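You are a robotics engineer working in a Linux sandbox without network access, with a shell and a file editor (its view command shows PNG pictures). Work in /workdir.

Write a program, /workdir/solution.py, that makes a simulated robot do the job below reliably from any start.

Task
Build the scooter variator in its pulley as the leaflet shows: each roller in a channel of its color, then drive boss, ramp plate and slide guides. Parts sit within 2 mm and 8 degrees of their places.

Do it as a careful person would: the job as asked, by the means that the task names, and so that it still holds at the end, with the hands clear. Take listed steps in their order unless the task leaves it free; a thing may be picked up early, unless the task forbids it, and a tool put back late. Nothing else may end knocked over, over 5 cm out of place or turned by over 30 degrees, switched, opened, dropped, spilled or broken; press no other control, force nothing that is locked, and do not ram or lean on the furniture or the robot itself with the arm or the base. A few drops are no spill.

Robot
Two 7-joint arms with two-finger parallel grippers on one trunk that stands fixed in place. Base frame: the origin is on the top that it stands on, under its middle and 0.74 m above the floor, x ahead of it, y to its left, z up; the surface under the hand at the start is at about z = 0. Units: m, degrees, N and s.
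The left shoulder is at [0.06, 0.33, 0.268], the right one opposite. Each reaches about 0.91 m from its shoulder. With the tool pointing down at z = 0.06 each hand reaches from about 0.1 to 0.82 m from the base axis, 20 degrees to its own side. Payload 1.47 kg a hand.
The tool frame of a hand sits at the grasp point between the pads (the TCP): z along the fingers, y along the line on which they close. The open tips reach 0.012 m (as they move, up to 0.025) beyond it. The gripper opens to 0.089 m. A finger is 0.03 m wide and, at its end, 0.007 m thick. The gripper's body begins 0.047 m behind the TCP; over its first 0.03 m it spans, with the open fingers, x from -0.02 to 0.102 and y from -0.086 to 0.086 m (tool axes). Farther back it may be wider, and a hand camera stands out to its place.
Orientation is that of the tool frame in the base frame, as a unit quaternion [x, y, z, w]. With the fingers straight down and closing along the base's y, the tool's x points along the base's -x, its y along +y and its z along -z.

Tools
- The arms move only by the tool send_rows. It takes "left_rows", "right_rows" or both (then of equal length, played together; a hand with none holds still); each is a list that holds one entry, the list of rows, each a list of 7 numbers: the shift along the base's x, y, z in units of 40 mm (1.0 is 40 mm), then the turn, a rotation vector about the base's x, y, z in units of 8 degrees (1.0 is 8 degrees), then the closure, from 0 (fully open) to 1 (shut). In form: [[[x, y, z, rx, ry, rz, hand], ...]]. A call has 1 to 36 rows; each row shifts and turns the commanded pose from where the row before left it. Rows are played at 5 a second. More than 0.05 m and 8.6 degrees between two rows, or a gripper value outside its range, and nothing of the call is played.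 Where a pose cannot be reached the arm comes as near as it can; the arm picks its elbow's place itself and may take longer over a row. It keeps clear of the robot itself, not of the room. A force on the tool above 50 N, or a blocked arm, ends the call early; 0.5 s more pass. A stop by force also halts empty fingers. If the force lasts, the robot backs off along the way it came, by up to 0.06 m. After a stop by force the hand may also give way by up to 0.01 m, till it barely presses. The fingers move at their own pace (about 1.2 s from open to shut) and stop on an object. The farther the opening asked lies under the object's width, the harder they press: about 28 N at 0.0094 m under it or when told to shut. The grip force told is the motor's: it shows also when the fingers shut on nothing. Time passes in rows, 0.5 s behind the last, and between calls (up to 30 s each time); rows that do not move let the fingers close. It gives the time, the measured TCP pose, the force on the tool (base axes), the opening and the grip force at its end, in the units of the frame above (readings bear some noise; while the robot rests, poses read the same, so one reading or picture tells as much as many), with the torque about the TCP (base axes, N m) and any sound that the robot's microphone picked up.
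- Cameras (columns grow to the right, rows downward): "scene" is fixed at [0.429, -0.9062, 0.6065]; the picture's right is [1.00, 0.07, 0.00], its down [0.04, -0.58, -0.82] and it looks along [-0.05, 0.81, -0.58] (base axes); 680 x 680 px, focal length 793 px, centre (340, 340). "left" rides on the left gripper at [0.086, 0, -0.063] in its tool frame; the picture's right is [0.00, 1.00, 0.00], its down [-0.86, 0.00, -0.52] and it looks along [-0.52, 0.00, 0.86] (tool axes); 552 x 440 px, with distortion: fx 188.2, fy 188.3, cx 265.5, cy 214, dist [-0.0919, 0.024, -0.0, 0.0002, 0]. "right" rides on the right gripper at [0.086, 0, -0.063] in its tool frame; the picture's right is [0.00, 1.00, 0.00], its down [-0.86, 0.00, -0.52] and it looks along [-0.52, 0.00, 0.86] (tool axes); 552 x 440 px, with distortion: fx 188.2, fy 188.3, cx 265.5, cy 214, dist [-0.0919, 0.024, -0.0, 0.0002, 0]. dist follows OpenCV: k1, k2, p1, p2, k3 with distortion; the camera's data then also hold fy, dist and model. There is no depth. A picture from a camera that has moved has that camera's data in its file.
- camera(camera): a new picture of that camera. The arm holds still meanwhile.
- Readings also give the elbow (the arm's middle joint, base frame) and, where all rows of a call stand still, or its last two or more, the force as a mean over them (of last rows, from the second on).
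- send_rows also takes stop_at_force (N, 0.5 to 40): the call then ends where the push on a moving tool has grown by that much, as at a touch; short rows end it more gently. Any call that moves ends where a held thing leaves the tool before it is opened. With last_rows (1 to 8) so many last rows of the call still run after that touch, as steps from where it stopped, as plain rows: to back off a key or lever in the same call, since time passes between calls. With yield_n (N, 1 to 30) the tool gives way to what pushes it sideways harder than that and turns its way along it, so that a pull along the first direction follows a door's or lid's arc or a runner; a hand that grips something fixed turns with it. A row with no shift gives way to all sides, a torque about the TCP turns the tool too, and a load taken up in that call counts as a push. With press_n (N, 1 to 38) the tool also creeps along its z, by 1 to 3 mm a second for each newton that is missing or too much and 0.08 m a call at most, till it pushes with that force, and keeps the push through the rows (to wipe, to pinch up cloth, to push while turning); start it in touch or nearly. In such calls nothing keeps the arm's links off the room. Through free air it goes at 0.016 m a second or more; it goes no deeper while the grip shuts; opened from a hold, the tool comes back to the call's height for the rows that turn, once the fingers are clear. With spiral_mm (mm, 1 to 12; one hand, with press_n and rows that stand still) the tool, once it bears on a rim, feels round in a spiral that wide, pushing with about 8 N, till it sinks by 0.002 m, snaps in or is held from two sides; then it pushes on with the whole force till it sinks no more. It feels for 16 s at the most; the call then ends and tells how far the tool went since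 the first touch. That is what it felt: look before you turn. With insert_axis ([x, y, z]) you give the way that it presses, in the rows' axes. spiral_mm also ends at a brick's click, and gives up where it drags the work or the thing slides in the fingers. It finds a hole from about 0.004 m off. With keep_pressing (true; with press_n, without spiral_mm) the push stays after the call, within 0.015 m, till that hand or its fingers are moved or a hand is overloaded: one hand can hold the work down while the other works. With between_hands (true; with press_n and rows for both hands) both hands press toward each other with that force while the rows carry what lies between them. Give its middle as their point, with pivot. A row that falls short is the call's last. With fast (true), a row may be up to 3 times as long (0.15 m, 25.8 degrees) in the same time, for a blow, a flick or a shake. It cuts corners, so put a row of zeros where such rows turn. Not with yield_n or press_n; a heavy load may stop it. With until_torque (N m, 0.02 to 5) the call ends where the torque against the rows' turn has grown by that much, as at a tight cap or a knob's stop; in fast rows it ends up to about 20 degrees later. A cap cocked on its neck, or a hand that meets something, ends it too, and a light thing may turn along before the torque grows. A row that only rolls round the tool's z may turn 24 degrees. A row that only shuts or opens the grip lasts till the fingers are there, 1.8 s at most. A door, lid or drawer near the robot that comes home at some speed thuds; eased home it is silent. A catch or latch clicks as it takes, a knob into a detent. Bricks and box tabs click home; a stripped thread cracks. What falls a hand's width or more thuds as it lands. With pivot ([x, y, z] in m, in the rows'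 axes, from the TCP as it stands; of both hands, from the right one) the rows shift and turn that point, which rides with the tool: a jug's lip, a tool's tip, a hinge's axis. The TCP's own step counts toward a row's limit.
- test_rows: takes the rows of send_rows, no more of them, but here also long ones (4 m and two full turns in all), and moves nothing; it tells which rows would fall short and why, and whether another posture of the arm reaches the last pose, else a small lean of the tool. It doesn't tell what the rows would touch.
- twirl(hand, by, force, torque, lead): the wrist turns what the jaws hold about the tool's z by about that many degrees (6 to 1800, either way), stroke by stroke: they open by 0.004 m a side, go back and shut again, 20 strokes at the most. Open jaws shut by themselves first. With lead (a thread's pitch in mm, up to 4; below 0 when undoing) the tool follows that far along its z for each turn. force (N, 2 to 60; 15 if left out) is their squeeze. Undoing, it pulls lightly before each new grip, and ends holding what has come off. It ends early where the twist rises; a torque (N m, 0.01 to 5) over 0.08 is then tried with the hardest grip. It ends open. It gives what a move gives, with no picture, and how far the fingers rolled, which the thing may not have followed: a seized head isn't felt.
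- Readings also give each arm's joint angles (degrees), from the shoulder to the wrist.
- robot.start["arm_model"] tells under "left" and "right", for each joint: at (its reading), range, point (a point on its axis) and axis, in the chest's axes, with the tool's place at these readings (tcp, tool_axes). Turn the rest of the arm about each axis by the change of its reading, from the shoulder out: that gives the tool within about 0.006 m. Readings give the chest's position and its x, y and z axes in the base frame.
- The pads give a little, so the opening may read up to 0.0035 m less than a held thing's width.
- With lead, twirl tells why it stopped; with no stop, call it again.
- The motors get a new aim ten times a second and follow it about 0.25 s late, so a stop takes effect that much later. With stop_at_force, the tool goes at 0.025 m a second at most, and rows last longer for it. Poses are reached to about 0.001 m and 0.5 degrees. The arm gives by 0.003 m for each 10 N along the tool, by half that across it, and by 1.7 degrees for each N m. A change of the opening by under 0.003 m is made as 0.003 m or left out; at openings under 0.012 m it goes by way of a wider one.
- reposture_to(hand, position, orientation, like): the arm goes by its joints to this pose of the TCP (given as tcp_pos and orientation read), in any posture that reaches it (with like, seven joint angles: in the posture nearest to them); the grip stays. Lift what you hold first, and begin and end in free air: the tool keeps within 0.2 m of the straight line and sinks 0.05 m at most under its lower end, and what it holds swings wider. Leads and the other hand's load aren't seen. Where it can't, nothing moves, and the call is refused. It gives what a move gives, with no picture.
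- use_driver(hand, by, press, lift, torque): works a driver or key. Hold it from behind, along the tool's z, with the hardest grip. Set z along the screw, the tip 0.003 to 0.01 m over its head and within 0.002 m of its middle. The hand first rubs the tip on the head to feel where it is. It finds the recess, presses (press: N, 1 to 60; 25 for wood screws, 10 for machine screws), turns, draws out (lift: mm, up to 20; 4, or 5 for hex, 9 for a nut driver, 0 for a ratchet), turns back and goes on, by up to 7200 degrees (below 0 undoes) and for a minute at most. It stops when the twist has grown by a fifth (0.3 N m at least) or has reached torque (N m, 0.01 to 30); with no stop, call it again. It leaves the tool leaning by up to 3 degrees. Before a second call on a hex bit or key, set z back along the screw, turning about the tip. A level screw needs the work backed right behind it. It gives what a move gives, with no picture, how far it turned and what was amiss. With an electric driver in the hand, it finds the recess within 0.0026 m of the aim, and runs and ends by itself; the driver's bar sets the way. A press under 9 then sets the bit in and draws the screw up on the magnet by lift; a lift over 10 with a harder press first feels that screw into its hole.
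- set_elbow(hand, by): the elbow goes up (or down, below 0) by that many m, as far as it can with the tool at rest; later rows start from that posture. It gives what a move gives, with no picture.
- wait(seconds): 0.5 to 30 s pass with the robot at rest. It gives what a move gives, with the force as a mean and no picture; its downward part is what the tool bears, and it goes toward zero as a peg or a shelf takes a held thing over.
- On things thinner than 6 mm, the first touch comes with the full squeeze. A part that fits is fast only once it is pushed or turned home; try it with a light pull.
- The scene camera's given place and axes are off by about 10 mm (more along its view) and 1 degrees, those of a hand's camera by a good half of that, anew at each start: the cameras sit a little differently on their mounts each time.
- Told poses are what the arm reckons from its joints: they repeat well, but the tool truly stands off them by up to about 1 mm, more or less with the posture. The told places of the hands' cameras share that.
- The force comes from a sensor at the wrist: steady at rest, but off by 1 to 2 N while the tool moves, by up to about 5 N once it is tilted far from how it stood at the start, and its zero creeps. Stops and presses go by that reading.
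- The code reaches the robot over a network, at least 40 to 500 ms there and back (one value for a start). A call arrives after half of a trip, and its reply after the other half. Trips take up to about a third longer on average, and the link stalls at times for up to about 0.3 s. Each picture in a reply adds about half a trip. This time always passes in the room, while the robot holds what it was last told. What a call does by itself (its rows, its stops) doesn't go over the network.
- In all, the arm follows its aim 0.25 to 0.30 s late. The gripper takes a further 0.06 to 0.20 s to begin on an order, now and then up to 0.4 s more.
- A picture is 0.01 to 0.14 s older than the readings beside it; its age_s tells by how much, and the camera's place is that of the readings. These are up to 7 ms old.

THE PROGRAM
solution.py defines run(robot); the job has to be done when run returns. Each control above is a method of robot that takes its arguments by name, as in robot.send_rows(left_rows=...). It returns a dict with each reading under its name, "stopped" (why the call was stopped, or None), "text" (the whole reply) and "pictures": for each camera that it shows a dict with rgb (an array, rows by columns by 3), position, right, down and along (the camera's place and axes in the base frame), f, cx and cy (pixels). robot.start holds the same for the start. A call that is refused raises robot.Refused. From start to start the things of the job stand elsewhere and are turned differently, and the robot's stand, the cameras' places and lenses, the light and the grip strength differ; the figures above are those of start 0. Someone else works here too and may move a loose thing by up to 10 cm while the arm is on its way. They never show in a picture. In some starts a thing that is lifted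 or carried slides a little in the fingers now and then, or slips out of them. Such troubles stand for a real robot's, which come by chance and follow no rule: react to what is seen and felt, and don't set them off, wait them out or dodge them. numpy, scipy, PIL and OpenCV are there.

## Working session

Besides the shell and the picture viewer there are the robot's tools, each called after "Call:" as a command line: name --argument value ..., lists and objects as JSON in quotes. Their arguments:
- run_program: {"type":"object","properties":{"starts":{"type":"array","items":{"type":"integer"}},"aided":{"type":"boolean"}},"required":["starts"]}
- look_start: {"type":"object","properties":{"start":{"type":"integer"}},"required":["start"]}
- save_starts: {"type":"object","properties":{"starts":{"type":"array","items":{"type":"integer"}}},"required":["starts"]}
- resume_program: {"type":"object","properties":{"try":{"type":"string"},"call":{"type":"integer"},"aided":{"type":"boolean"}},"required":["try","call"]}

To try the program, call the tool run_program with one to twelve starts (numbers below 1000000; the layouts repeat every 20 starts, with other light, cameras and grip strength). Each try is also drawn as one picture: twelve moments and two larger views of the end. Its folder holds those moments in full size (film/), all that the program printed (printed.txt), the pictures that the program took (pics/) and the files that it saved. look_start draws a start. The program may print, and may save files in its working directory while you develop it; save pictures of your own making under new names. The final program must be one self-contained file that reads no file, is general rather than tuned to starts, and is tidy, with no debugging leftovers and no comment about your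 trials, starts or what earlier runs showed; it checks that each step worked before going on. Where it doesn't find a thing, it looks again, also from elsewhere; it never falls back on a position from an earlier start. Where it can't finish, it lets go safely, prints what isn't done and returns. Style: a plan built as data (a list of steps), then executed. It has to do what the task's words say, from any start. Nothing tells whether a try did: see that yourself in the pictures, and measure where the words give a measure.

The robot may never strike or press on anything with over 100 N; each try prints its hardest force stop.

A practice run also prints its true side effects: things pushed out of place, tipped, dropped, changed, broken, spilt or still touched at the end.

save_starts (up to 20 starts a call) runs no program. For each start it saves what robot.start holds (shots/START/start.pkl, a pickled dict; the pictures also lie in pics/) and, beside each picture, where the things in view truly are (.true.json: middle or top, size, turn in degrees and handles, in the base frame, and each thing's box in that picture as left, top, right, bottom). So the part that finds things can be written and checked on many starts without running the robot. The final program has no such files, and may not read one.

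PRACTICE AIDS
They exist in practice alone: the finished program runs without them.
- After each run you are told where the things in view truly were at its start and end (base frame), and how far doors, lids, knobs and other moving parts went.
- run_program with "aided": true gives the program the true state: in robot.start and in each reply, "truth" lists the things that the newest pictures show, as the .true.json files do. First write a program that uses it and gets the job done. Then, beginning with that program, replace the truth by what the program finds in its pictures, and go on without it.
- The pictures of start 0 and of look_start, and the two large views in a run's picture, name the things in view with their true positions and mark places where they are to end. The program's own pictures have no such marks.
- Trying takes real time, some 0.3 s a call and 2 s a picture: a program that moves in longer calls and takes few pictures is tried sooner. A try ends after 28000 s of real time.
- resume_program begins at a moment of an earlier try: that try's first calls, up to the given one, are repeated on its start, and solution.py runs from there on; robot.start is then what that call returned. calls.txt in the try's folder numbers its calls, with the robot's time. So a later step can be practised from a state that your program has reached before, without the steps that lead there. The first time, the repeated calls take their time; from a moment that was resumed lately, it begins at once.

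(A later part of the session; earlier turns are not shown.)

View /tmp/a.png

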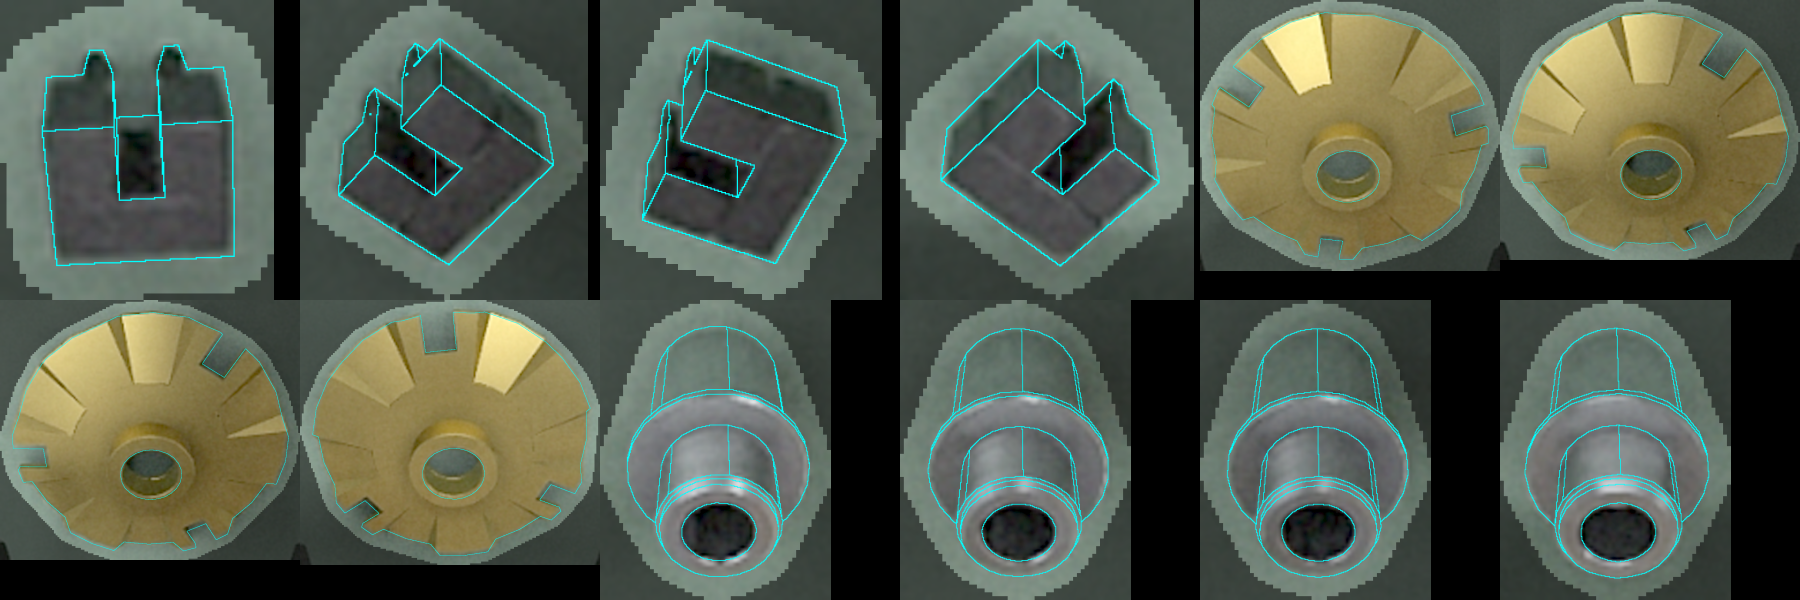

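```bash
cd /workdir; ls -la . src dev runs; cat src/10_base.py src/20_view.py
```

```text
.:
total 36
drwxr-xr-x  8 agent agent 4096 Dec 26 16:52 .
drwxr-xr-x 22 root  root  4096 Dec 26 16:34 ..
drwxr-xr-x  2 agent agent 4096 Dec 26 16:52 dev
drwxr-xr-x  2 agent agent 4096 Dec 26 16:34 pics
drwxr-xr-x  8 agent agent 4096 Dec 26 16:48 runs
drwxr-xr-x 22 agent agent 4096 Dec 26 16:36 shots
-rw-r--r--  1 agent agent 3178 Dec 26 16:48 solution.py
drwxr-xr-x  2 agent agent 4096 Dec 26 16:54 src
drwxr-xr-x  3 agent agent 4096 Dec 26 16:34 start0

dev:
total 76
drwxr-xr-x 2 agent agent 4096 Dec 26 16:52 .
drwxr-xr-x 8 agent agent 4096 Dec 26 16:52 ..
-rw-r--r-- 1 agent agent 1484 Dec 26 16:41 c1.py
-rw-r--r-- 1 agent agent 5232 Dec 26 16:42 c2.py
-rw-r--r-- 1 agent agent  623 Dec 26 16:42 c3.py
-rw-r--r-- 1 agent agent 1310 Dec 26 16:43 c4.py
-rw-r--r-- 1 agent agent 1205 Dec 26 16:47 c5.py
-rw-r--r-- 1 agent agent 1664 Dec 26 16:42 cal0.pkl
-rw-r--r-- 1 agent agent  927 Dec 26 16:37 e1.py
-rw-r--r-- 1 agent agent 1441 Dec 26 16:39 e2.py
-rw-r--r-- 1 agent agent 1703 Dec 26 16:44 e3.py
-rw-r--r-- 1 agent agent  807 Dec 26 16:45 e4.py
-rw-r--r-- 1 agent agent  964 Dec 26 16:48 e5.py
-rw-r--r-- 1 agent agent 2214 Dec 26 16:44 explib.py
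-rw-r--r-- 1 agent agent 3077 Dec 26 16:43 geo.py
-rw-r--r-- 1 agent agent  572 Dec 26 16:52 ld.py
-rw-r--r-- 1 agent agent  568 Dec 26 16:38 vw.py
-rw-r--r-- 1 agent agent  264 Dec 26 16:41 x0.npy

runs:
total 32
drwxr-xr-x 8 agent agent 4096 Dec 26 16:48 .
drwxr-xr-x 8 agent agent 4096 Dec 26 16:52 ..
drwxr-xr-x 4 agent agent 4096 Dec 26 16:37 002_start0
drwxr-xr-x 4 agent agent 4096 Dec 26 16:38 003_start0
drwxr-xr-x 4 agent agent 4096 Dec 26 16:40 004_start0
drwxr-xr-x 4 agent agent 4096 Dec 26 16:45 005_start0
drwxr-xr-x 4 agent agent 4096 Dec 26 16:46 006_start0
drwxr-xr-x 4 agent agent 4096 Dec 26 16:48 007_start8

src:
total 40
drwxr-xr-x 2 agent agent 4096 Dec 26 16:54 .
drwxr-xr-x 8 agent agent 4096 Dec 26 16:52 ..
-rw-r--r-- 1 agent agent 2215 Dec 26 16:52 10_base.py
-rw-r--r-- 1 agent agent 5599 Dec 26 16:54 20_view.py
-rw-r--r-- 1 agent agent 7859 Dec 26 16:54 22_shapes.py
-rw-r--r-- 1 agent agent 6452 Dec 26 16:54 24_pulley.py
-rw-r--r-- 1 agent agent 2001 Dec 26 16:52 30_room.py
"""Builds the scooter variator: rollers, drive boss, ramp plate, slide guides.

The hand cameras find every part by fitting its shape to the pictures; the pulley's colour
marks calibrate them. Lengths are in metres, angles in degrees, all in the base frame.
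"""
import itertools
from dataclasses import dataclass, field
from functools import cached_property

import cv2
import numpy as np
from scipy.ndimage import map_coordinates
from scipy.optimize import least_squares
from scipy.spatial.transform import Rotation

MM = 0.001
UP = np.array([0.0, 0.0, 1.0])
HANDS = ("left", "right")


class Failed(Exception):
    """A step could not be carried out."""


# ---------------------------------------------------------------- geometry

def turn(axis, degrees):
    """Rotation matrix (or a stack of them) about the axis 'x', 'y' or 'z'."""
    angle = np.radians(np.asarray(degrees, float))
    k = "xyz".index(axis)
    i, j = (k + 1) % 3, (k + 2) % 3
    matrix = np.zeros(angle.shape + (3, 3))
    matrix[..., k, k] = 1
    matrix[..., i, i] = matrix[..., j, j] = np.cos(angle)
    matrix[..., j, i] = np.sin(angle)
    matrix[..., i, j] = -np.sin(angle)
    return matrix


def wrap(degrees, period=360):
    return (degrees + period / 2) % period - period / 2


def bearing(vector):
    vector = np.asarray(vector)
    return np.degrees(np.arctan2(vector[..., 1], vector[..., 0]))


def norm(vector):
    return np.linalg.norm(vector, axis=-1)


def polar(radius, degrees, z=0.0):
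    radius, angle, z = np.broadcast_arrays(radius, np.radians(degrees), z)
    return np.stack([radius * np.cos(angle), radius * np.sin(angle), z], -1)


def ring(radius, z, count):
    return polar(radius, np.arange(count) * 360 / count, z)


def lattice(*axes):
    """All combinations of the values on the axes, one to a row."""
    return np.stack(np.meshgrid(*axes, indexing="ij"), -1).reshape(-1, len(axes)).astype(float)


def span(half, step):
    return np.arange(-half, half + step / 2, step)


def placed(points, spots):
    """The points, set down at each spot (x, y, yaw)."""
    spots = np.asarray(spots, float)
    return points @ np.swapaxes(turn("z", spots[..., 2]), -1, -2) + (spots * [1, 1, 0])[..., None, :]


# ---------------------------------------------------------------- pictures

MAT_COLOUR = np.array([0.80, 1.0, 0.83], np.float32)


def ramp(value, zero, one):
    return np.clip((value - zero) / (one - zero), 0, 1)


def finger_reach(opening):
    """How far the finger tips stand out beyond the TCP."""
    return 0.0255 - 0.0135 * (opening / 0.089) ** 3


class View:
    """A hand camera's picture. mount is the camera's shift and turn from its told place."""

    def __init__(self, picture, mount, tool=None, opening=None):
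        self.picture, self.tool, self.opening = picture, tool, opening
        self.size = np.array(picture["rgb"].shape[1::-1])
        self.focal = np.array([picture["f"], picture.get("fy", picture["f"])])
        self.centre = np.array([picture["cx"], picture["cy"]])
        self.lens = np.array(picture.get("dist", np.zeros(5)), float)
        self.set_mount(mount)

    def set_mount(self, mount):
        told = np.column_stack([self.picture[name] for name in ("right", "down", "along")])
        told = Rotation.from_matrix(told)
        self.position = self.picture["position"] + told.apply(mount[:3])
        self.axes = (told * Rotation.from_rotvec(mount[3:], degrees=True)).as_matrix()

    def project(self, points):
        local = (points - self.position) @ self.axes
        depth = np.maximum(local[..., 2], 1e-3)
        x, y = local[..., 0] / depth, local[..., 1] / depth
        k1, k2, p1, p2, k3 = self.lens
        r2 = np.minimum(x * x + y * y, 9.0)
        scale = 1 + r2 * (k1 + r2 * (k2 + r2 * k3))
        bent = np.stack([x * scale + 2 * p1 * x * y + p2 * (r2 + 2 * x * x),
                         y * scale + 2 * p2 * x * y + p1 * (r2 + 2 * y * y)], -1)
        return bent * self.focal + self.centre

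    def rays(self, pixels):
        pixels = np.asarray(pixels, float)
        flat = ((pixels - self.centre) / self.focal).reshape(-1, 1, 2)
        flat = cv2.undistortPointsIter(flat, np.eye(3), self.lens, None, None, (3, 20, 1e-8))
        rays = np.column_stack([flat[:, 0], np.ones(len(flat))]) @ self.axes.T
        return (rays / norm(rays)[:, None]).reshape(pixels.shape[:-1] + (3,))

    def at_height(self, pixels, z):
        rays = self.rays(pixels)
        return self.position + rays * (z - self.position[2]) / np.minimum(rays[..., 2:], -1e-3)

    def sample(self, image, points):
        """The image's values where the points show; nan outside the picture."""
        pixels = np.rint(self.project(points))
        inside = ((pixels >= 0) & (pixels < self.size)).all(-1)
        pixels = np.clip(pixels, 0, self.size - 1).astype(int)
        return np.where(inside, image[pixels[..., 1], pixels[..., 0]], np.nan)

    @cached_property
    def clear(self):
        """Where the hand's own fingers and body do not show."""
        clear = np.ones(self.size[::-1], np.uint8)
        clear[int(0.75 * self.size[1]):] = 0
        if self.tool is not None:
            pad, tip = self.opening / 2, finger_reach(self.opening)
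            for side in (-1, 1):
                finger = [(x, side * y, z) for x in (-0.0165, 0.0165) for y, z in (
                    (pad - 0.0008, tip + 0.001), (pad + 0.009, tip + 0.001), (pad + 0.016, tip - 0.035),
                    (pad - 0.0008, -0.05), (pad + 0.05, -0.05))]
                cv2.fillConvexPoly(clear, cv2.convexHull(np.int32(self.project(carry(self.tool, finger)))), 0)
        return clear > 0

    @cached_property
    def colours(self):
        """The picture, balanced on the green mat, whose brightness becomes 1."""
        rgb = self.picture["rgb"].astype(np.float32)
        red, green, blue = np.moveaxis(cv2.blur(rgb, (5, 5)), -1, 0)
        greenish = (green > 1.1 * red) & (green > blue) & (green < 1.6 * np.minimum(red, blue))
        if greenish.mean() < 0.01:
            return rgb / max(float(np.median(rgb)), 1.0)
        return rgb * (MAT_COLOUR / np.median(rgb[greenish], axis=0).clip(1))

    @cached_property
    def looks(self):
        """For each material, how much each pixel looks like it (0 to 1)."""
        red, green, blue = np.moveaxis(cv2.GaussianBlur(self.colours, (0, 0), 0.8) + 0.02, -1, 0)
        r, b = red / green, blue / green
        neutral = ramp(np.minimum(r, b), 0.80, 0.88) * ramp(np.maximum(r, b), 0.88, 0.95) \
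            * ramp(np.maximum(r, b), 1.25, 1.15)
        return {
            "mat": ramp(np.maximum(r, b), 0.97, 0.90) * ramp(np.minimum(r, b), 0.60, 0.68)
            * ramp(green, 0.25, 0.35),
            "paper": neutral * ramp(green, 0.55, 0.8),
            "grey": neutral * ramp(green, 0.35, 0.55),
            "dark": ramp(np.maximum(red, green), 0.62, 0.42),
            "red": ramp(r, 1.7, 2.3) * ramp(red, 0.3, 0.45) * ramp(b, 0.55, 0.7),
            "gold": ramp(b, 0.62, 0.48) * ramp(r, 1.55, 1.42) * ramp(r, 0.9, 1.05),
            "yellow": ramp(b, 0.42, 0.28) * ramp(r, 1.55, 1.42) * ramp(r, 0.9, 1.05),
        }


def match(views, pattern, spots):
    """How well a pattern of (points, material, weight) fits the views at each spot."""
    total = np.zeros(len(spots))
    for points, material, weight in pattern:
        points = placed(points, spots)
        values = np.array([view.sample(view.looks[material], points) for view in views])
        seen = np.isfinite(values).sum((0, 2))
        total += weight * np.nansum(values, (0, 2)) / np.maximum(seen, values.shape[2])
    return total


def best_match(views, pattern, spots):
    scores = np.concatenate([match(views, pattern, spots[i:i + 4000]) for i in range(0, len(spots), 4000)])
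    return spots[scores.argmax()], scores.max()
```

```bash
cd /workdir; cat src/22_shapes.py src/24_pulley.py src/30_room.py; cat dev/ld.py dev/vw.py dev/explib.py; cat /tmp/t.py
```

```text
# ---------------------------------------------------------------- the parts' shapes

@dataclass
class Solid:
    """A band between two loops of points, with a shade label for each face."""
    lower: np.ndarray
    upper: np.ndarray
    sides: list
    ends: tuple


def tube(radius, z0, z1, sides, ends, count=24):
    return Solid(ring(radius, z0, count) * MM, ring(radius, z1, count) * MM,
                 [sides[i * len(sides) // count] for i in range(count)], ends)


def slotted(back, half_width, half_slot, z):
    half = [(back, half_width), (7.5, half_width), (7.5, half_slot), (-0.5, half_slot)]
    return np.array([(x, -y, z) for x, y in half] + [(x, y, z) for x, y in half[::-1]]) * MM


def plate_outline(z):
    """The plate's rim, dipping at the six ramps, with a notch at 0, 120 and 240 degrees."""
    notch = [(52.75, -5.15, z), (41, -5.15, z), (41, 5.15, z), (52.75, 5.15, z)]
    angles = np.array([12, 17, 30, 43, 48, 60, 72, 77, 90, 103, 108])
    dips = 6.5 * (abs(wrap(angles - 30, 60)) < 15)
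    third = np.vstack([notch, polar(53, angles, z - dips)])
    return np.vstack([third @ turn("z", angle).T for angle in (0, 120, 240)]) * MM


GUIDE_SIDES = [1, 2, 5, 6, 7, 2, 3, 4]
SHAPES = {
    "roller": [tube(10, -7.5, 7.5, [1], (2, 2))],
    "boss": [tube(13, 0, 32.5, [1, 2, 3, 4, 5, 6], (7, 7)), tube(16, 32.5, 34, [7], (7, 8)),
             tube(10, 34, 48.5, [9, 10, 11, 12, 13, 14], (7, 7)), tube(9.3, 48.5, 50, [15], (7, 16)),
             tube(5.8, 50, 50.01, [17], (17, 17))],
    "plate": [Solid(plate_outline(6.5), plate_outline(9), [1] * 45, (1, 1)),
              tube(16, 9, 19, [1], (1, 1)), tube(11, 19, 19.01, [2], (2, 2))],
    "guide": [Solid(slotted(-4.5, 4.4, 3.1, 0), slotted(-4.5, 5, 2.2, 5), GUIDE_SIDES, (8, 8)),
              Solid(slotted(-7.5, 8.5, 2.2, 5), slotted(-7.5, 8.5, 2.2, 15), GUIDE_SIDES, (8, 9))],
}


def frame(axes=np.eye(3), origin=(0, 0, 0)):
    matrix = np.eye(4)
    matrix[:3, :3], matrix[:3, 3] = axes, origin
    return matrix


def carry(matrix, points):
    return np.asarray(points) @ matrix[:3, :3].T + matrix[:3, 3]


def corners(shape):
    return np.vstack([loop for solid in shape for loop in (solid.lower, solid.upper)])


class Window:
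    """The part of a view round a shape, to be compared with drawings of that shape."""
    FINE = 5

    def __init__(self, view, image, shape, where, margin):
        self.view, self.shape = view, shape
        pixels = view.project(carry(where, corners(shape)))
        self.low = np.clip(pixels.min(0) - margin, 0, view.size - 2).astype(int)
        high = np.clip(pixels.max(0) + margin + 1, self.low + 2, view.size).astype(int)
        self.size = high - self.low
        crop = np.s_[self.low[1]:high[1], self.low[0]:high[0]]
        self.image = np.atleast_3d(image[crop]).astype(np.float32)
        outline = np.zeros(self.size[::-1], np.uint8)
        cv2.fillConvexPoly(outline, cv2.convexHull(np.int32(pixels - self.low)), 1)
        near = cv2.distanceTransform(1 - outline, cv2.DIST_L2, 3) <= margin
        self.used = near & view.clear[crop]

    def labels(self, where):
        canvas = np.zeros(self.size[::-1] * self.FINE, np.uint8)
        eye = carry(np.linalg.inv(where), self.view.position)
        for solid in sorted(self.shape, key=lambda s: -abs(eye[2] - (s.lower + s.upper)[:, 2].mean() / 2)):
            pixels = self.view.project(carry(where, [solid.lower, solid.upper]))
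            lower, upper = np.rint(((pixels - self.low + 0.5) * self.FINE - 0.5) * 16).astype(np.int32)
            after = np.roll(np.arange(len(lower)), -1)
            middles = (solid.lower + solid.lower[after]) / 2
            normals = np.cross(solid.lower[after] - solid.lower, solid.upper - solid.lower)
            facing = ((eye - middles) * normals).sum(1) > 0
            for i in np.argsort(-norm(middles - eye)):
                if facing[i]:
                    quad = np.array([lower[i], lower[after[i]], upper[after[i]], upper[i]])
                    cv2.fillConvexPoly(canvas, quad, solid.sides[i], shift=4)
            if eye[2] < solid.lower[:, 2].min():
                cv2.fillPoly(canvas, [lower], solid.ends[0], shift=4)
            if eye[2] > solid.upper[:, 2].max():
                cv2.fillPoly(canvas, [upper], solid.ends[1], shift=4)
        return canvas

    def blurred(self, image, sigma):
        return cv2.GaussianBlur(image, (0, 0), sigma).reshape(*self.used.shape, -1)[self.used]

    def drawing(self, labels, shades, sigma):
        shrunk = cv2.resize(shades[labels], tuple(self.size), interpolation=cv2.INTER_AREA)
        return self.blurred(shrunk, np.hypot(sigma, 0.5))

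    def compare(self, where, sigma):
        """The shade of each face that fits best, and what then remains of the picture."""
        labels = self.labels(where)
        present = np.flatnonzero(np.bincount(labels.ravel()))
        cover = np.hstack([self.drawing(labels, np.float32(np.arange(20) == k), sigma) for k in present])
        seen = self.blurred(self.image, sigma)
        shades = np.zeros((20, seen.shape[1]), np.float32)
        shades[:] = mean = seen.mean(0) if len(seen) else 0
        shades[present] += np.linalg.solve(cover.T @ cover + 0.05 * np.eye(len(present)), cover.T @ (seen - mean))
        return shades, seen - cover @ shades[present], seen - mean


@dataclass
class Fit:
    where: np.ndarray
    misfit: float       # the share of the picture's contrast that the shape leaves unexplained
    shades: np.ndarray


def nudged(where, twist, pivot):
    axes = Rotation.from_rotvec(twist[3:], degrees=True).as_matrix()
    return frame(axes, pivot - axes @ pivot + twist[:3]) @ where


def shift(direction, leeway=0.01):
    """A freedom for fit_shape: (trial step, likely size in steps)."""
    return np.r_[np.asarray(direction) * 0.3 * MM, 0, 0, 0], leeway / (0.3 * MM)


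def spin(axis, leeway=30.0):
    return np.r_[0, 0, 0, np.asarray(axis) * 0.8], leeway / 0.8


ON_TOP = (shift([1, 0, 0]), shift([0, 1, 0]), spin(UP))


def fit_shape(views, paint, shape, where, freedoms=ON_TOP, blurs=(2.5, 1.3, 0.6)):
    """Moves the shape, within its freedoms, till its drawing matches paint(view) in all views."""
    steps = np.array([step for step, _ in freedoms])
    stiffness = np.array([leeway for _, leeway in freedoms]) ** -2.0
    start, pivot = where, carry(where, corners(shape)).mean(0)
    moved = np.zeros(len(steps))
    images = [paint(view) for view in views]
    for sigma in blurs:
        windows = [Window(v, image, shape, where, 3 + 3 * sigma) for v, image in zip(views, images)]
        for _ in range(6):
            normal, pull = np.diag(stiffness), -stiffness * moved
            compared = [window.compare(where, sigma) for window in windows]
            for window, (shades, rest, _) in zip(windows, compared):
                if not len(rest):
                    continue
                ends = [[window.drawing(window.labels(nudged(start, (moved + way * unit) @ steps, pivot)), shades, sigma)
                         for way in (1, -1)] for unit in np.eye(len(steps))]
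                slopes = np.array([(plus - minus).ravel() / 2 for plus, minus in ends])
                noise = (rest ** 2).mean() + 1e-6
                weights = 1 / (noise + rest.ravel() ** 2 / 6) / (8 + 12 * sigma ** 2)
                normal = normal + (slopes * weights) @ slopes.T
                pull = pull + (slopes * weights) @ rest.ravel()
            change = np.linalg.solve(normal, pull)
            moved = moved + change / max(1, abs(change).max() / (5 * sigma))
            where = nudged(start, moved @ steps, pivot)
            if abs(change).max() < 0.15 * sigma:
                break
    misfit = sum((rest ** 2).sum() for _, rest, _ in compared) + 1e-6
    return Fit(where, misfit / (sum((all_ ** 2).sum() for _, _, all_ in compared) + 1e-6), compared[-1][0])


# ---------------------------------------------------------------- the pulley

RIM_Z, HUB_Z, FIN_Z = 45.0 * MM, 46.0 * MM, 60.0 * MM
CHANNELS = {"red": (0, 120, 240), "yellow": (60, 180, 300)}
FINS = (30, 150, 270)


def mark_edges():
    """Points on the edges of the colour marks: (points, outward, along, whether on the rim)."""
    rows = []
    for inner, outer, half, count, on_rim in (((56.9, 45.0), (60.0, 45.0), 6.05, 2, True),
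                                              ((36.3, 28.2), (54.2, 34.5), 5.9, 4, False)):
        inner, outer = (np.array([r, 0, z]) * MM for r, z in (inner, outer))
        radial, across = (outer - inner) / norm(outer - inner), np.array([0, 1.0, 0])
        for side in (-1, 1):
            for t in np.linspace(0.25, 0.75, count):
                rows.append((inner + t * (outer - inner) + side * half * MM * across, side * across, radial, on_rim))
            for t in (-0.55, 0, 0.55):
                rows.append(((outer if side > 0 else inner) + t * half * MM * across, side * radial, across, on_rim))
    turns = turn("z", np.arange(0, 360, 60))
    *vectors, on_rim = map(np.array, zip(*rows))
    return *(np.vstack([v @ t.T for t in turns]) for v in vectors), np.tile(on_rim, 6)


MARK_POINTS, MARK_OUTWARD, MARK_ALONG, MARK_ON_RIM = mark_edges()


def pulley_frame(spot):
    """spot is (x, y, yaw of a red channel, height offset)."""
    return frame(turn("z", spot[2]), [spot[0], spot[1], spot[3]])


def hidden_in_pulley(eye, points):
    """Which points the pulley's own rim, hub or walls hide from the eye (in its frame)."""
    ways = (eye - points) / norm(eye - points)[:, None]
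    path = points[:, None] + ways[:, None] * np.arange(0.004, 0.04, 0.001)[:, None]
    radius, z = norm(path[..., :2]), path[..., 2]
    aside = abs(radius * np.sin(np.radians(wrap(bearing(path), 60))))
    walls = (abs(aside - 0.0095) < 0.002) & (z < 0.0345 + 0.13 * radius) & (radius < 0.06)
    return (walls | ((z < HUB_Z) & ((radius < 0.021) | (abs(radius - 0.058) < 0.003)))).any(1)


def find_mark_edges(view, spot, reach, rim_only):
    """Where the marks' edges show, near their expected places: (indices, pixels, normals)."""
    where = pulley_frame(spot)
    points = carry(where, MARK_POINTS)
    pixels = view.project(points)
    along, outward = (view.project(carry(where, MARK_POINTS + 1e-4 * way)) - pixels
                      for way in (MARK_ALONG, MARK_OUTWARD))
    normals = along[:, ::-1] * [1, -1] / norm(along)[:, None]
    normals *= np.sign((normals * outward).sum(1))[:, None]
    offsets = span(reach + 0.75, 0.25)
    line = pixels[:, None] + normals[:, None] * offsets[:, None]
    warmth = view.colours[..., 0] - view.colours[..., 2]
    profile = map_coordinates(warmth, [line[..., 1], line[..., 0]], order=3, prefilter=False)
    fall, offsets = profile[:, :-4] - profile[:, 4:], offsets[2:-2]
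    peak = fall[:, 1:-1].argmax(1) + 1
    before, top, after = (fall[np.arange(len(peak)), peak + k] for k in (-1, 0, 1))
    found = offsets[peak] + 0.125 * (before - after) / np.minimum(before - 2 * top + after, -1e-9)
    good = (top >= np.maximum(before, after)) & (top > 0.05) & (view.sample(view.clear, points) > 0)
    eye = carry(np.linalg.inv(where), view.position)
    good &= MARK_ON_RIM | (~hidden_in_pulley(eye, MARK_POINTS) & (not rim_only))
    return np.flatnonzero(good), (pixels + normals * found[:, None])[good], normals[good]


def fit_pulley(views, spots, mount=None, rim_only=False):
    """Refines the pulley's spot, starting from one guess for each view.

    With a mount, that is refined too and set on the views. Returns (spot, mount, the number
    of edges per view that agree)."""
    spot, calibrating = np.mean(spots, 0), mount is not None
    scale = np.array([MM, MM, 1, MM] + [MM, MM, MM, 1, 1, 1] * calibrating)
    origin = np.r_[spot[:3], 0, np.zeros(6 * calibrating)]
    leeway = np.array([50, 50, 50, 0.01 if calibrating else 1.0] + [10, 10, 10, 2, 2, 2] * calibrating)
    values = (np.r_[spot, mount if calibrating else []] - origin) / scale

    def errors(values):
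        now = origin + values * scale
        points = carry(pulley_frame(now[:4]), MARK_POINTS)
        result = []
        for view, (which, pixels, normals) in zip(views, edges):
            if calibrating:
                view.set_mount(now[4:])
            result.append(((view.project(points[which]) - pixels) * normals).sum(1))
        return np.concatenate(result + [0.3 * values / leeway])

    for reach in (2.5, 1.5, 1.25):
        edges = [find_mark_edges(view, guess, reach, rim_only) for view, guess in zip(views, spots)]
        values = least_squares(errors, values, loss="soft_l1", f_scale=0.15).x
        agreeing = (abs(errors(values)[:-len(values)]) < 0.5).sum() / len(views)
        now = origin + values * scale
        spots = [now[:4]] * len(views)
    return now[:4], now[4:], agreeing


def marks_pattern(rim_only=False):
    pattern = []
    for colour, angles in CHANNELS.items():
        turns = [turn("z", angle).T for angle in angles]
        rim = np.vstack([polar(58.4 * MM, [-3.5, 0, 3.5], RIM_Z) @ t for t in turns])
        floor = np.array([(r, y, 0.0155 + 0.35 * r) for r, y in lattice([0.039, 0.045, 0.051], [-0.004, 0.004])])
        material = "gold" if colour == "yellow" else colour
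        pattern.append((rim, material, 1))
        if not rim_only:
            pattern.append((np.vstack([floor @ t for t in turns]), material, 1))
    return pattern


def spot_pulley(views, spots):
    """The pulley's rough place among the spots, by its round look."""
    pattern = [(ring(0.005, 0.04, 5), "dark", 1), (ring(0.045, 0.032, 24), "red", 3),
               (ring(0.045, 0.032, 24), "gold", 1), (ring(0.028, 0.035, 12), "grey", 1),
               (ring(0.05, 0.04, 16), "mat", -1), (ring(0.073, 0.008, 16), "dark", 1),
               (ring(0.11, 0.0, 16), "mat", 1), (ring(0.028, 0.035, 12), "gold", -2)]
    return best_match(views, pattern, spots)


def match_marks(view, centre, reach, yaws, rim_only=False):
    """The spot near centre at which the colour marks fit the view best."""
    pattern = marks_pattern(rim_only)
    spots = lattice(span(reach, 0.002), span(reach, 0.002), yaws) + [*centre[:2], 0]
    spot, _ = best_match([view], pattern, spots)
    spot, score = best_match([view], pattern, spot + lattice(span(0.002, 0.0005), span(0.002, 0.0005), span(3, 0.75)))
    return np.r_[spot, 0.0], score / len(pattern)


# ---------------------------------------------------------------- the room

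LEAFLET_HALF_WIDTH, LEAFLET_HALF_DEPTH, LEAFLET_HEIGHT, LEAFLET_LEAN = 0.21, 0.0965, 0.265, 0.60


def leaflet_face(across, heights):
    across, z = lattice(across, heights).T
    return np.column_stack([across, z * LEAFLET_LEAN - LEAFLET_HALF_DEPTH, z])


def find_leaflet(views):
    """The leaflet's spot (x, y, yaw) and how well it fits."""
    def pattern(gap):
        across, heights = span(0.2, 0.04), np.linspace(0.03, 0.23, 4)
        inner, outer = LEAFLET_HALF_WIDTH - gap, LEAFLET_HALF_WIDTH + gap
        front = leaflet_face(across, [0]) - [0, gap, 0]
        return [(leaflet_face(across, [gap]), "paper", 1), (front, "mat", 1),
                (leaflet_face([-inner, inner], heights), "paper", 1),
                (leaflet_face([-outer, outer], heights), "paper", -1),
                (leaflet_face(across[::2], [LEAFLET_HEIGHT - gap]), "paper", 0.5),
                (leaflet_face(across[::2], [LEAFLET_HEIGHT + gap]), "paper", -0.5)]

    spots = lattice(np.arange(0.3, 0.85, 0.025), span(0.6, 0.025), np.arange(-180, 1, 7.5))
    spot, score = best_match(views, pattern(0.02), spots)
    for gap, step in ((0.012, 0.008), (0.007, 0.003)):
        near = lattice(span(4 * step, step), span(4 * step, step), span(800 * step, 200 * step))
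        spot, score = best_match(views, pattern(gap), spot + near)
    return spot, score


def mat_points(view):
    """Points on the outline of the bare mat, as far as the view shows it clearly."""
    mat = cv2.morphologyEx((view.looks["mat"] > 0.5).astype(np.uint8), cv2.MORPH_OPEN, np.ones((9, 9)))
    count, labels, stats, _ = cv2.connectedComponentsWithStats(mat)
    if count < 2:
        return np.zeros((0, 2))
    rows, columns = np.nonzero((labels == 1 + stats[1:, cv2.CC_STAT_AREA].argmax())[::3, ::3])
    points = view.at_height(np.column_stack([columns, rows]) * 3, 0.0)
    return points[norm(points - view.position) < 2.6 * view.position[2], :2]


import glob,pickle,json,sys,time
import numpy as np
np.set_printoptions(suppress=True,linewidth=200)
exec(compile(''.join(open(f).read() for f in sorted(glob.glob('/workdir/src/*.py'))),'solution_src','exec'))
sys.path.insert(0,'/workdir/dev')
from vw import *
def truth(i):
    th={}
    for cam in ('scene','left','right'):
        for t in json.load(open(f'/workdir/shots/{i}/pics/000_{cam}.true.json'))['things']: th.setdefault((t['name'],tuple(t['centre'])),t)
    return list(th.values())
def start(i): return pickle.load(open(f'/workdir/shots/{i}/start.pkl','rb'))
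import pickle,sys,cv2,numpy as np
def load(run,name='log.pkl'):
    import glob
    return pickle.load(open(glob.glob(f'/workdir/runs/{int(run):03d}_*/{name}')[0],'rb'))
def mont(ims,n,path='/tmp/a.png'):
    ims=list(ims)
    while len(ims)%n: ims.append(np.zeros_like(ims[0]))
    cv2.imwrite(path,np.vstack([np.hstack(ims[i:i+n]) for i in range(0,len(ims),n)])[:,:,::-1])
def crop(im,cx,cy,h,z,gamma=1):
    c=cv2.getRectSubPix(im,(2*h,2*h),(cx,cy))
    c=cv2.resize(c,None,fx=z,fy=z,interpolation=cv2.INTER_CUBIC)
    return (255*(c/255.)**gamma).astype(np.uint8)
import numpy as np, pickle, time
from scipy.spatial.transform import Rotation as Rot
def down(yaw):
    "tool pointing down; yaw = heading of the camera's look (tool -x)"
    return Rot.from_euler('z',yaw,degrees=True)*Rot.from_quat([0,1,0,0])
class Arm:
    def __init__(s,robot,side):
        s.r=robot; s.side=side; s.c=0.0; s.take(robot.start); s.log=[]; s.cp=s.p.copy(); s.cR=s.R; s.quiet=False
    def take(s,d):
        s.d=d; s.p=np.array(d[s.side+'_tcp_pos']); s.R=Rot.from_quat(d[s.side+'_orientation']); s.q=d[s.side+'_joint angles']
        s.w=d[s.side+'_gripper_width']; s.f=np.array(d[s.side+'_wrist_force'])
    def rows(s,p,R,step=0.04,turn=8):
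        dp=np.array(p)-s.cp; rv=np.degrees((R*s.cR.inv()).as_rotvec()); s.cp=np.array(p,float); s.cR=R
        n=int(max(1,np.ceil(np.linalg.norm(dp)/step),np.ceil(np.linalg.norm(rv)/turn)))
        return [[*map(float,dp/n/0.04),*map(float,rv/n/8),s.c]]*n
    def go(s,p,R=None,step=0.04,**k):
        R=s.cR if R is None else R
        rows=s.rows(p,R,step)+[[0,0,0,0,0,0,s.c]]*k.pop('hold',0)
        while rows:
            d=s.r.send_rows(**{s.side+'_rows':[rows[:36]]},**k); rows=rows[36:]; s.take(d)
            if d['stopped']: s.cp=s.p.copy(); s.cR=s.R; break
        if not s.quiet or d['stopped']: print('go',np.round(p,4),'err',np.round((s.p-p)*1000,1),round(np.degrees((R*s.R.inv()).magnitude()),2),'q',s.q,'f',s.f,d['stopped'],list(d.get('pictures',{})))
        return d
    def grip(s,c):
        s.c=c; d=s.r.send_rows(**{s.side+'_rows':[[[0,0,0,0,0,0,c]]]}); s.take(d); print('grip',c,s.w,d[s.side+'_finger_force'],d['time']); return d
    def snap(s,tag):
        d=s.r.camera(camera=s.side); pic=d['pictures'][s.side]
        s.log.append(dict(tag=tag,pic=pic,p=s.p,quat=s.R.as_quat(),q=s.q,w=s.w,truth=d.get('truth')))
        return d
    def look(s,target,yaw,dist,tilt=0,tag=''):
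        "camera looks at target from dist; tilt: 0 = tool upright (31 deg off vertical)"
        R=down(yaw)*Rot.from_euler('y',tilt,degrees=True)
        cam=np.array(target)-R.apply([-0.518,0,0.855])*dist
        s.go(cam-R.apply([0.086,0,-0.063]),R); return s.snap(tag)
    def save(s,name='log.pkl'):
        pickle.dump(s.log,open(name,'wb'))
exec(open('/workdir/dev/ld.py').read())
def mk(l,m=np.zeros(6)): return View(l['pic'],m,frame(Rotation.from_quat(l['quat']).as_matrix(),l['p']),l['w'])
L=load(4); V=[mk(L[i]) for i in (2,4,6,8,11,13)]
t0=time.time()
sp,sc=spot_pulley(V[:1],lattice(np.arange(.1,.6,.006),span(.5,.006),[0])); print(sp,sc,time.time()-t0)
S=[match_marks(v,sp,.016,np.arange(0,120,3)) for v in V]; print(S,time.time()-t0)
spot,m,n=fit_pulley(V,[s for s,_ in S],np.zeros(6)); print(spot.round(5),m.round(4),n,time.time()-t0)
for v in V: print(((fit_pulley([v],[spot])[0]-spot)*[1000,1000,1,1000]).round(2),((fit_pulley([v],[spot],rim_only=True)[0]-spot)*[1000,1000,1,1000]).round(2))
L=load(3); ims=[]
def show(v,shape,where,paint,z=4):
    w=Window(v,paint(v),shape,where,6); sh,rest,al=w.compare(where,.5); lab=w.labels(where)
    im=v.picture['rgb'][w.low[1]:w.low[1]+w.size[1],w.low[0]:w.low[0]+w.size[0]]
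    im=(255*(cv2.resize(im,None,fx=5,fy=5,interpolation=cv2.INTER_CUBIC)/255.)**.55).astype(np.uint8); e=cv2.morphologyEx(lab,cv2.MORPH_GRADIENT,np.ones((2,2)))>0; im[e]=(0,255,255)
    im[np.kron(~w.used,np.ones((5,5)))>0]//=2
    s=300/max(im.shape[:2]); im=cv2.resize(im,None,fx=s,fy=s,interpolation=cv2.INTER_AREA); o=np.zeros((300,300,3),np.uint8); o[:im.shape[0],:im.shape[1]]=im; return o
for tag,k,w0,paint in (('slide guide','guide',frame(turn('z',-170),[.464,-.433,0]),lambda v:v.colours),('ramp plate','plate',frame(turn('z',-127),[.563,-.292,0]),lambda v:v.looks['gold']),('drive boss','boss',frame(turn('z',0),[.481,-.142,0]),lambda v:v.colours)):
    for l in L:
        if l['tag']==tag:
            t0=time.time(); v=mk(l,m); f=fit_shape([v],paint,SHAPES[k],w0); print(k,(f.where[:3,3]*1000).round(2),bearing(f.where[:3,0]).round(2),round(f.misfit,3),round(time.time()-t0,2)); ims.append(show(v,SHAPES[k],f.where,paint))
mont(ims,6)
```

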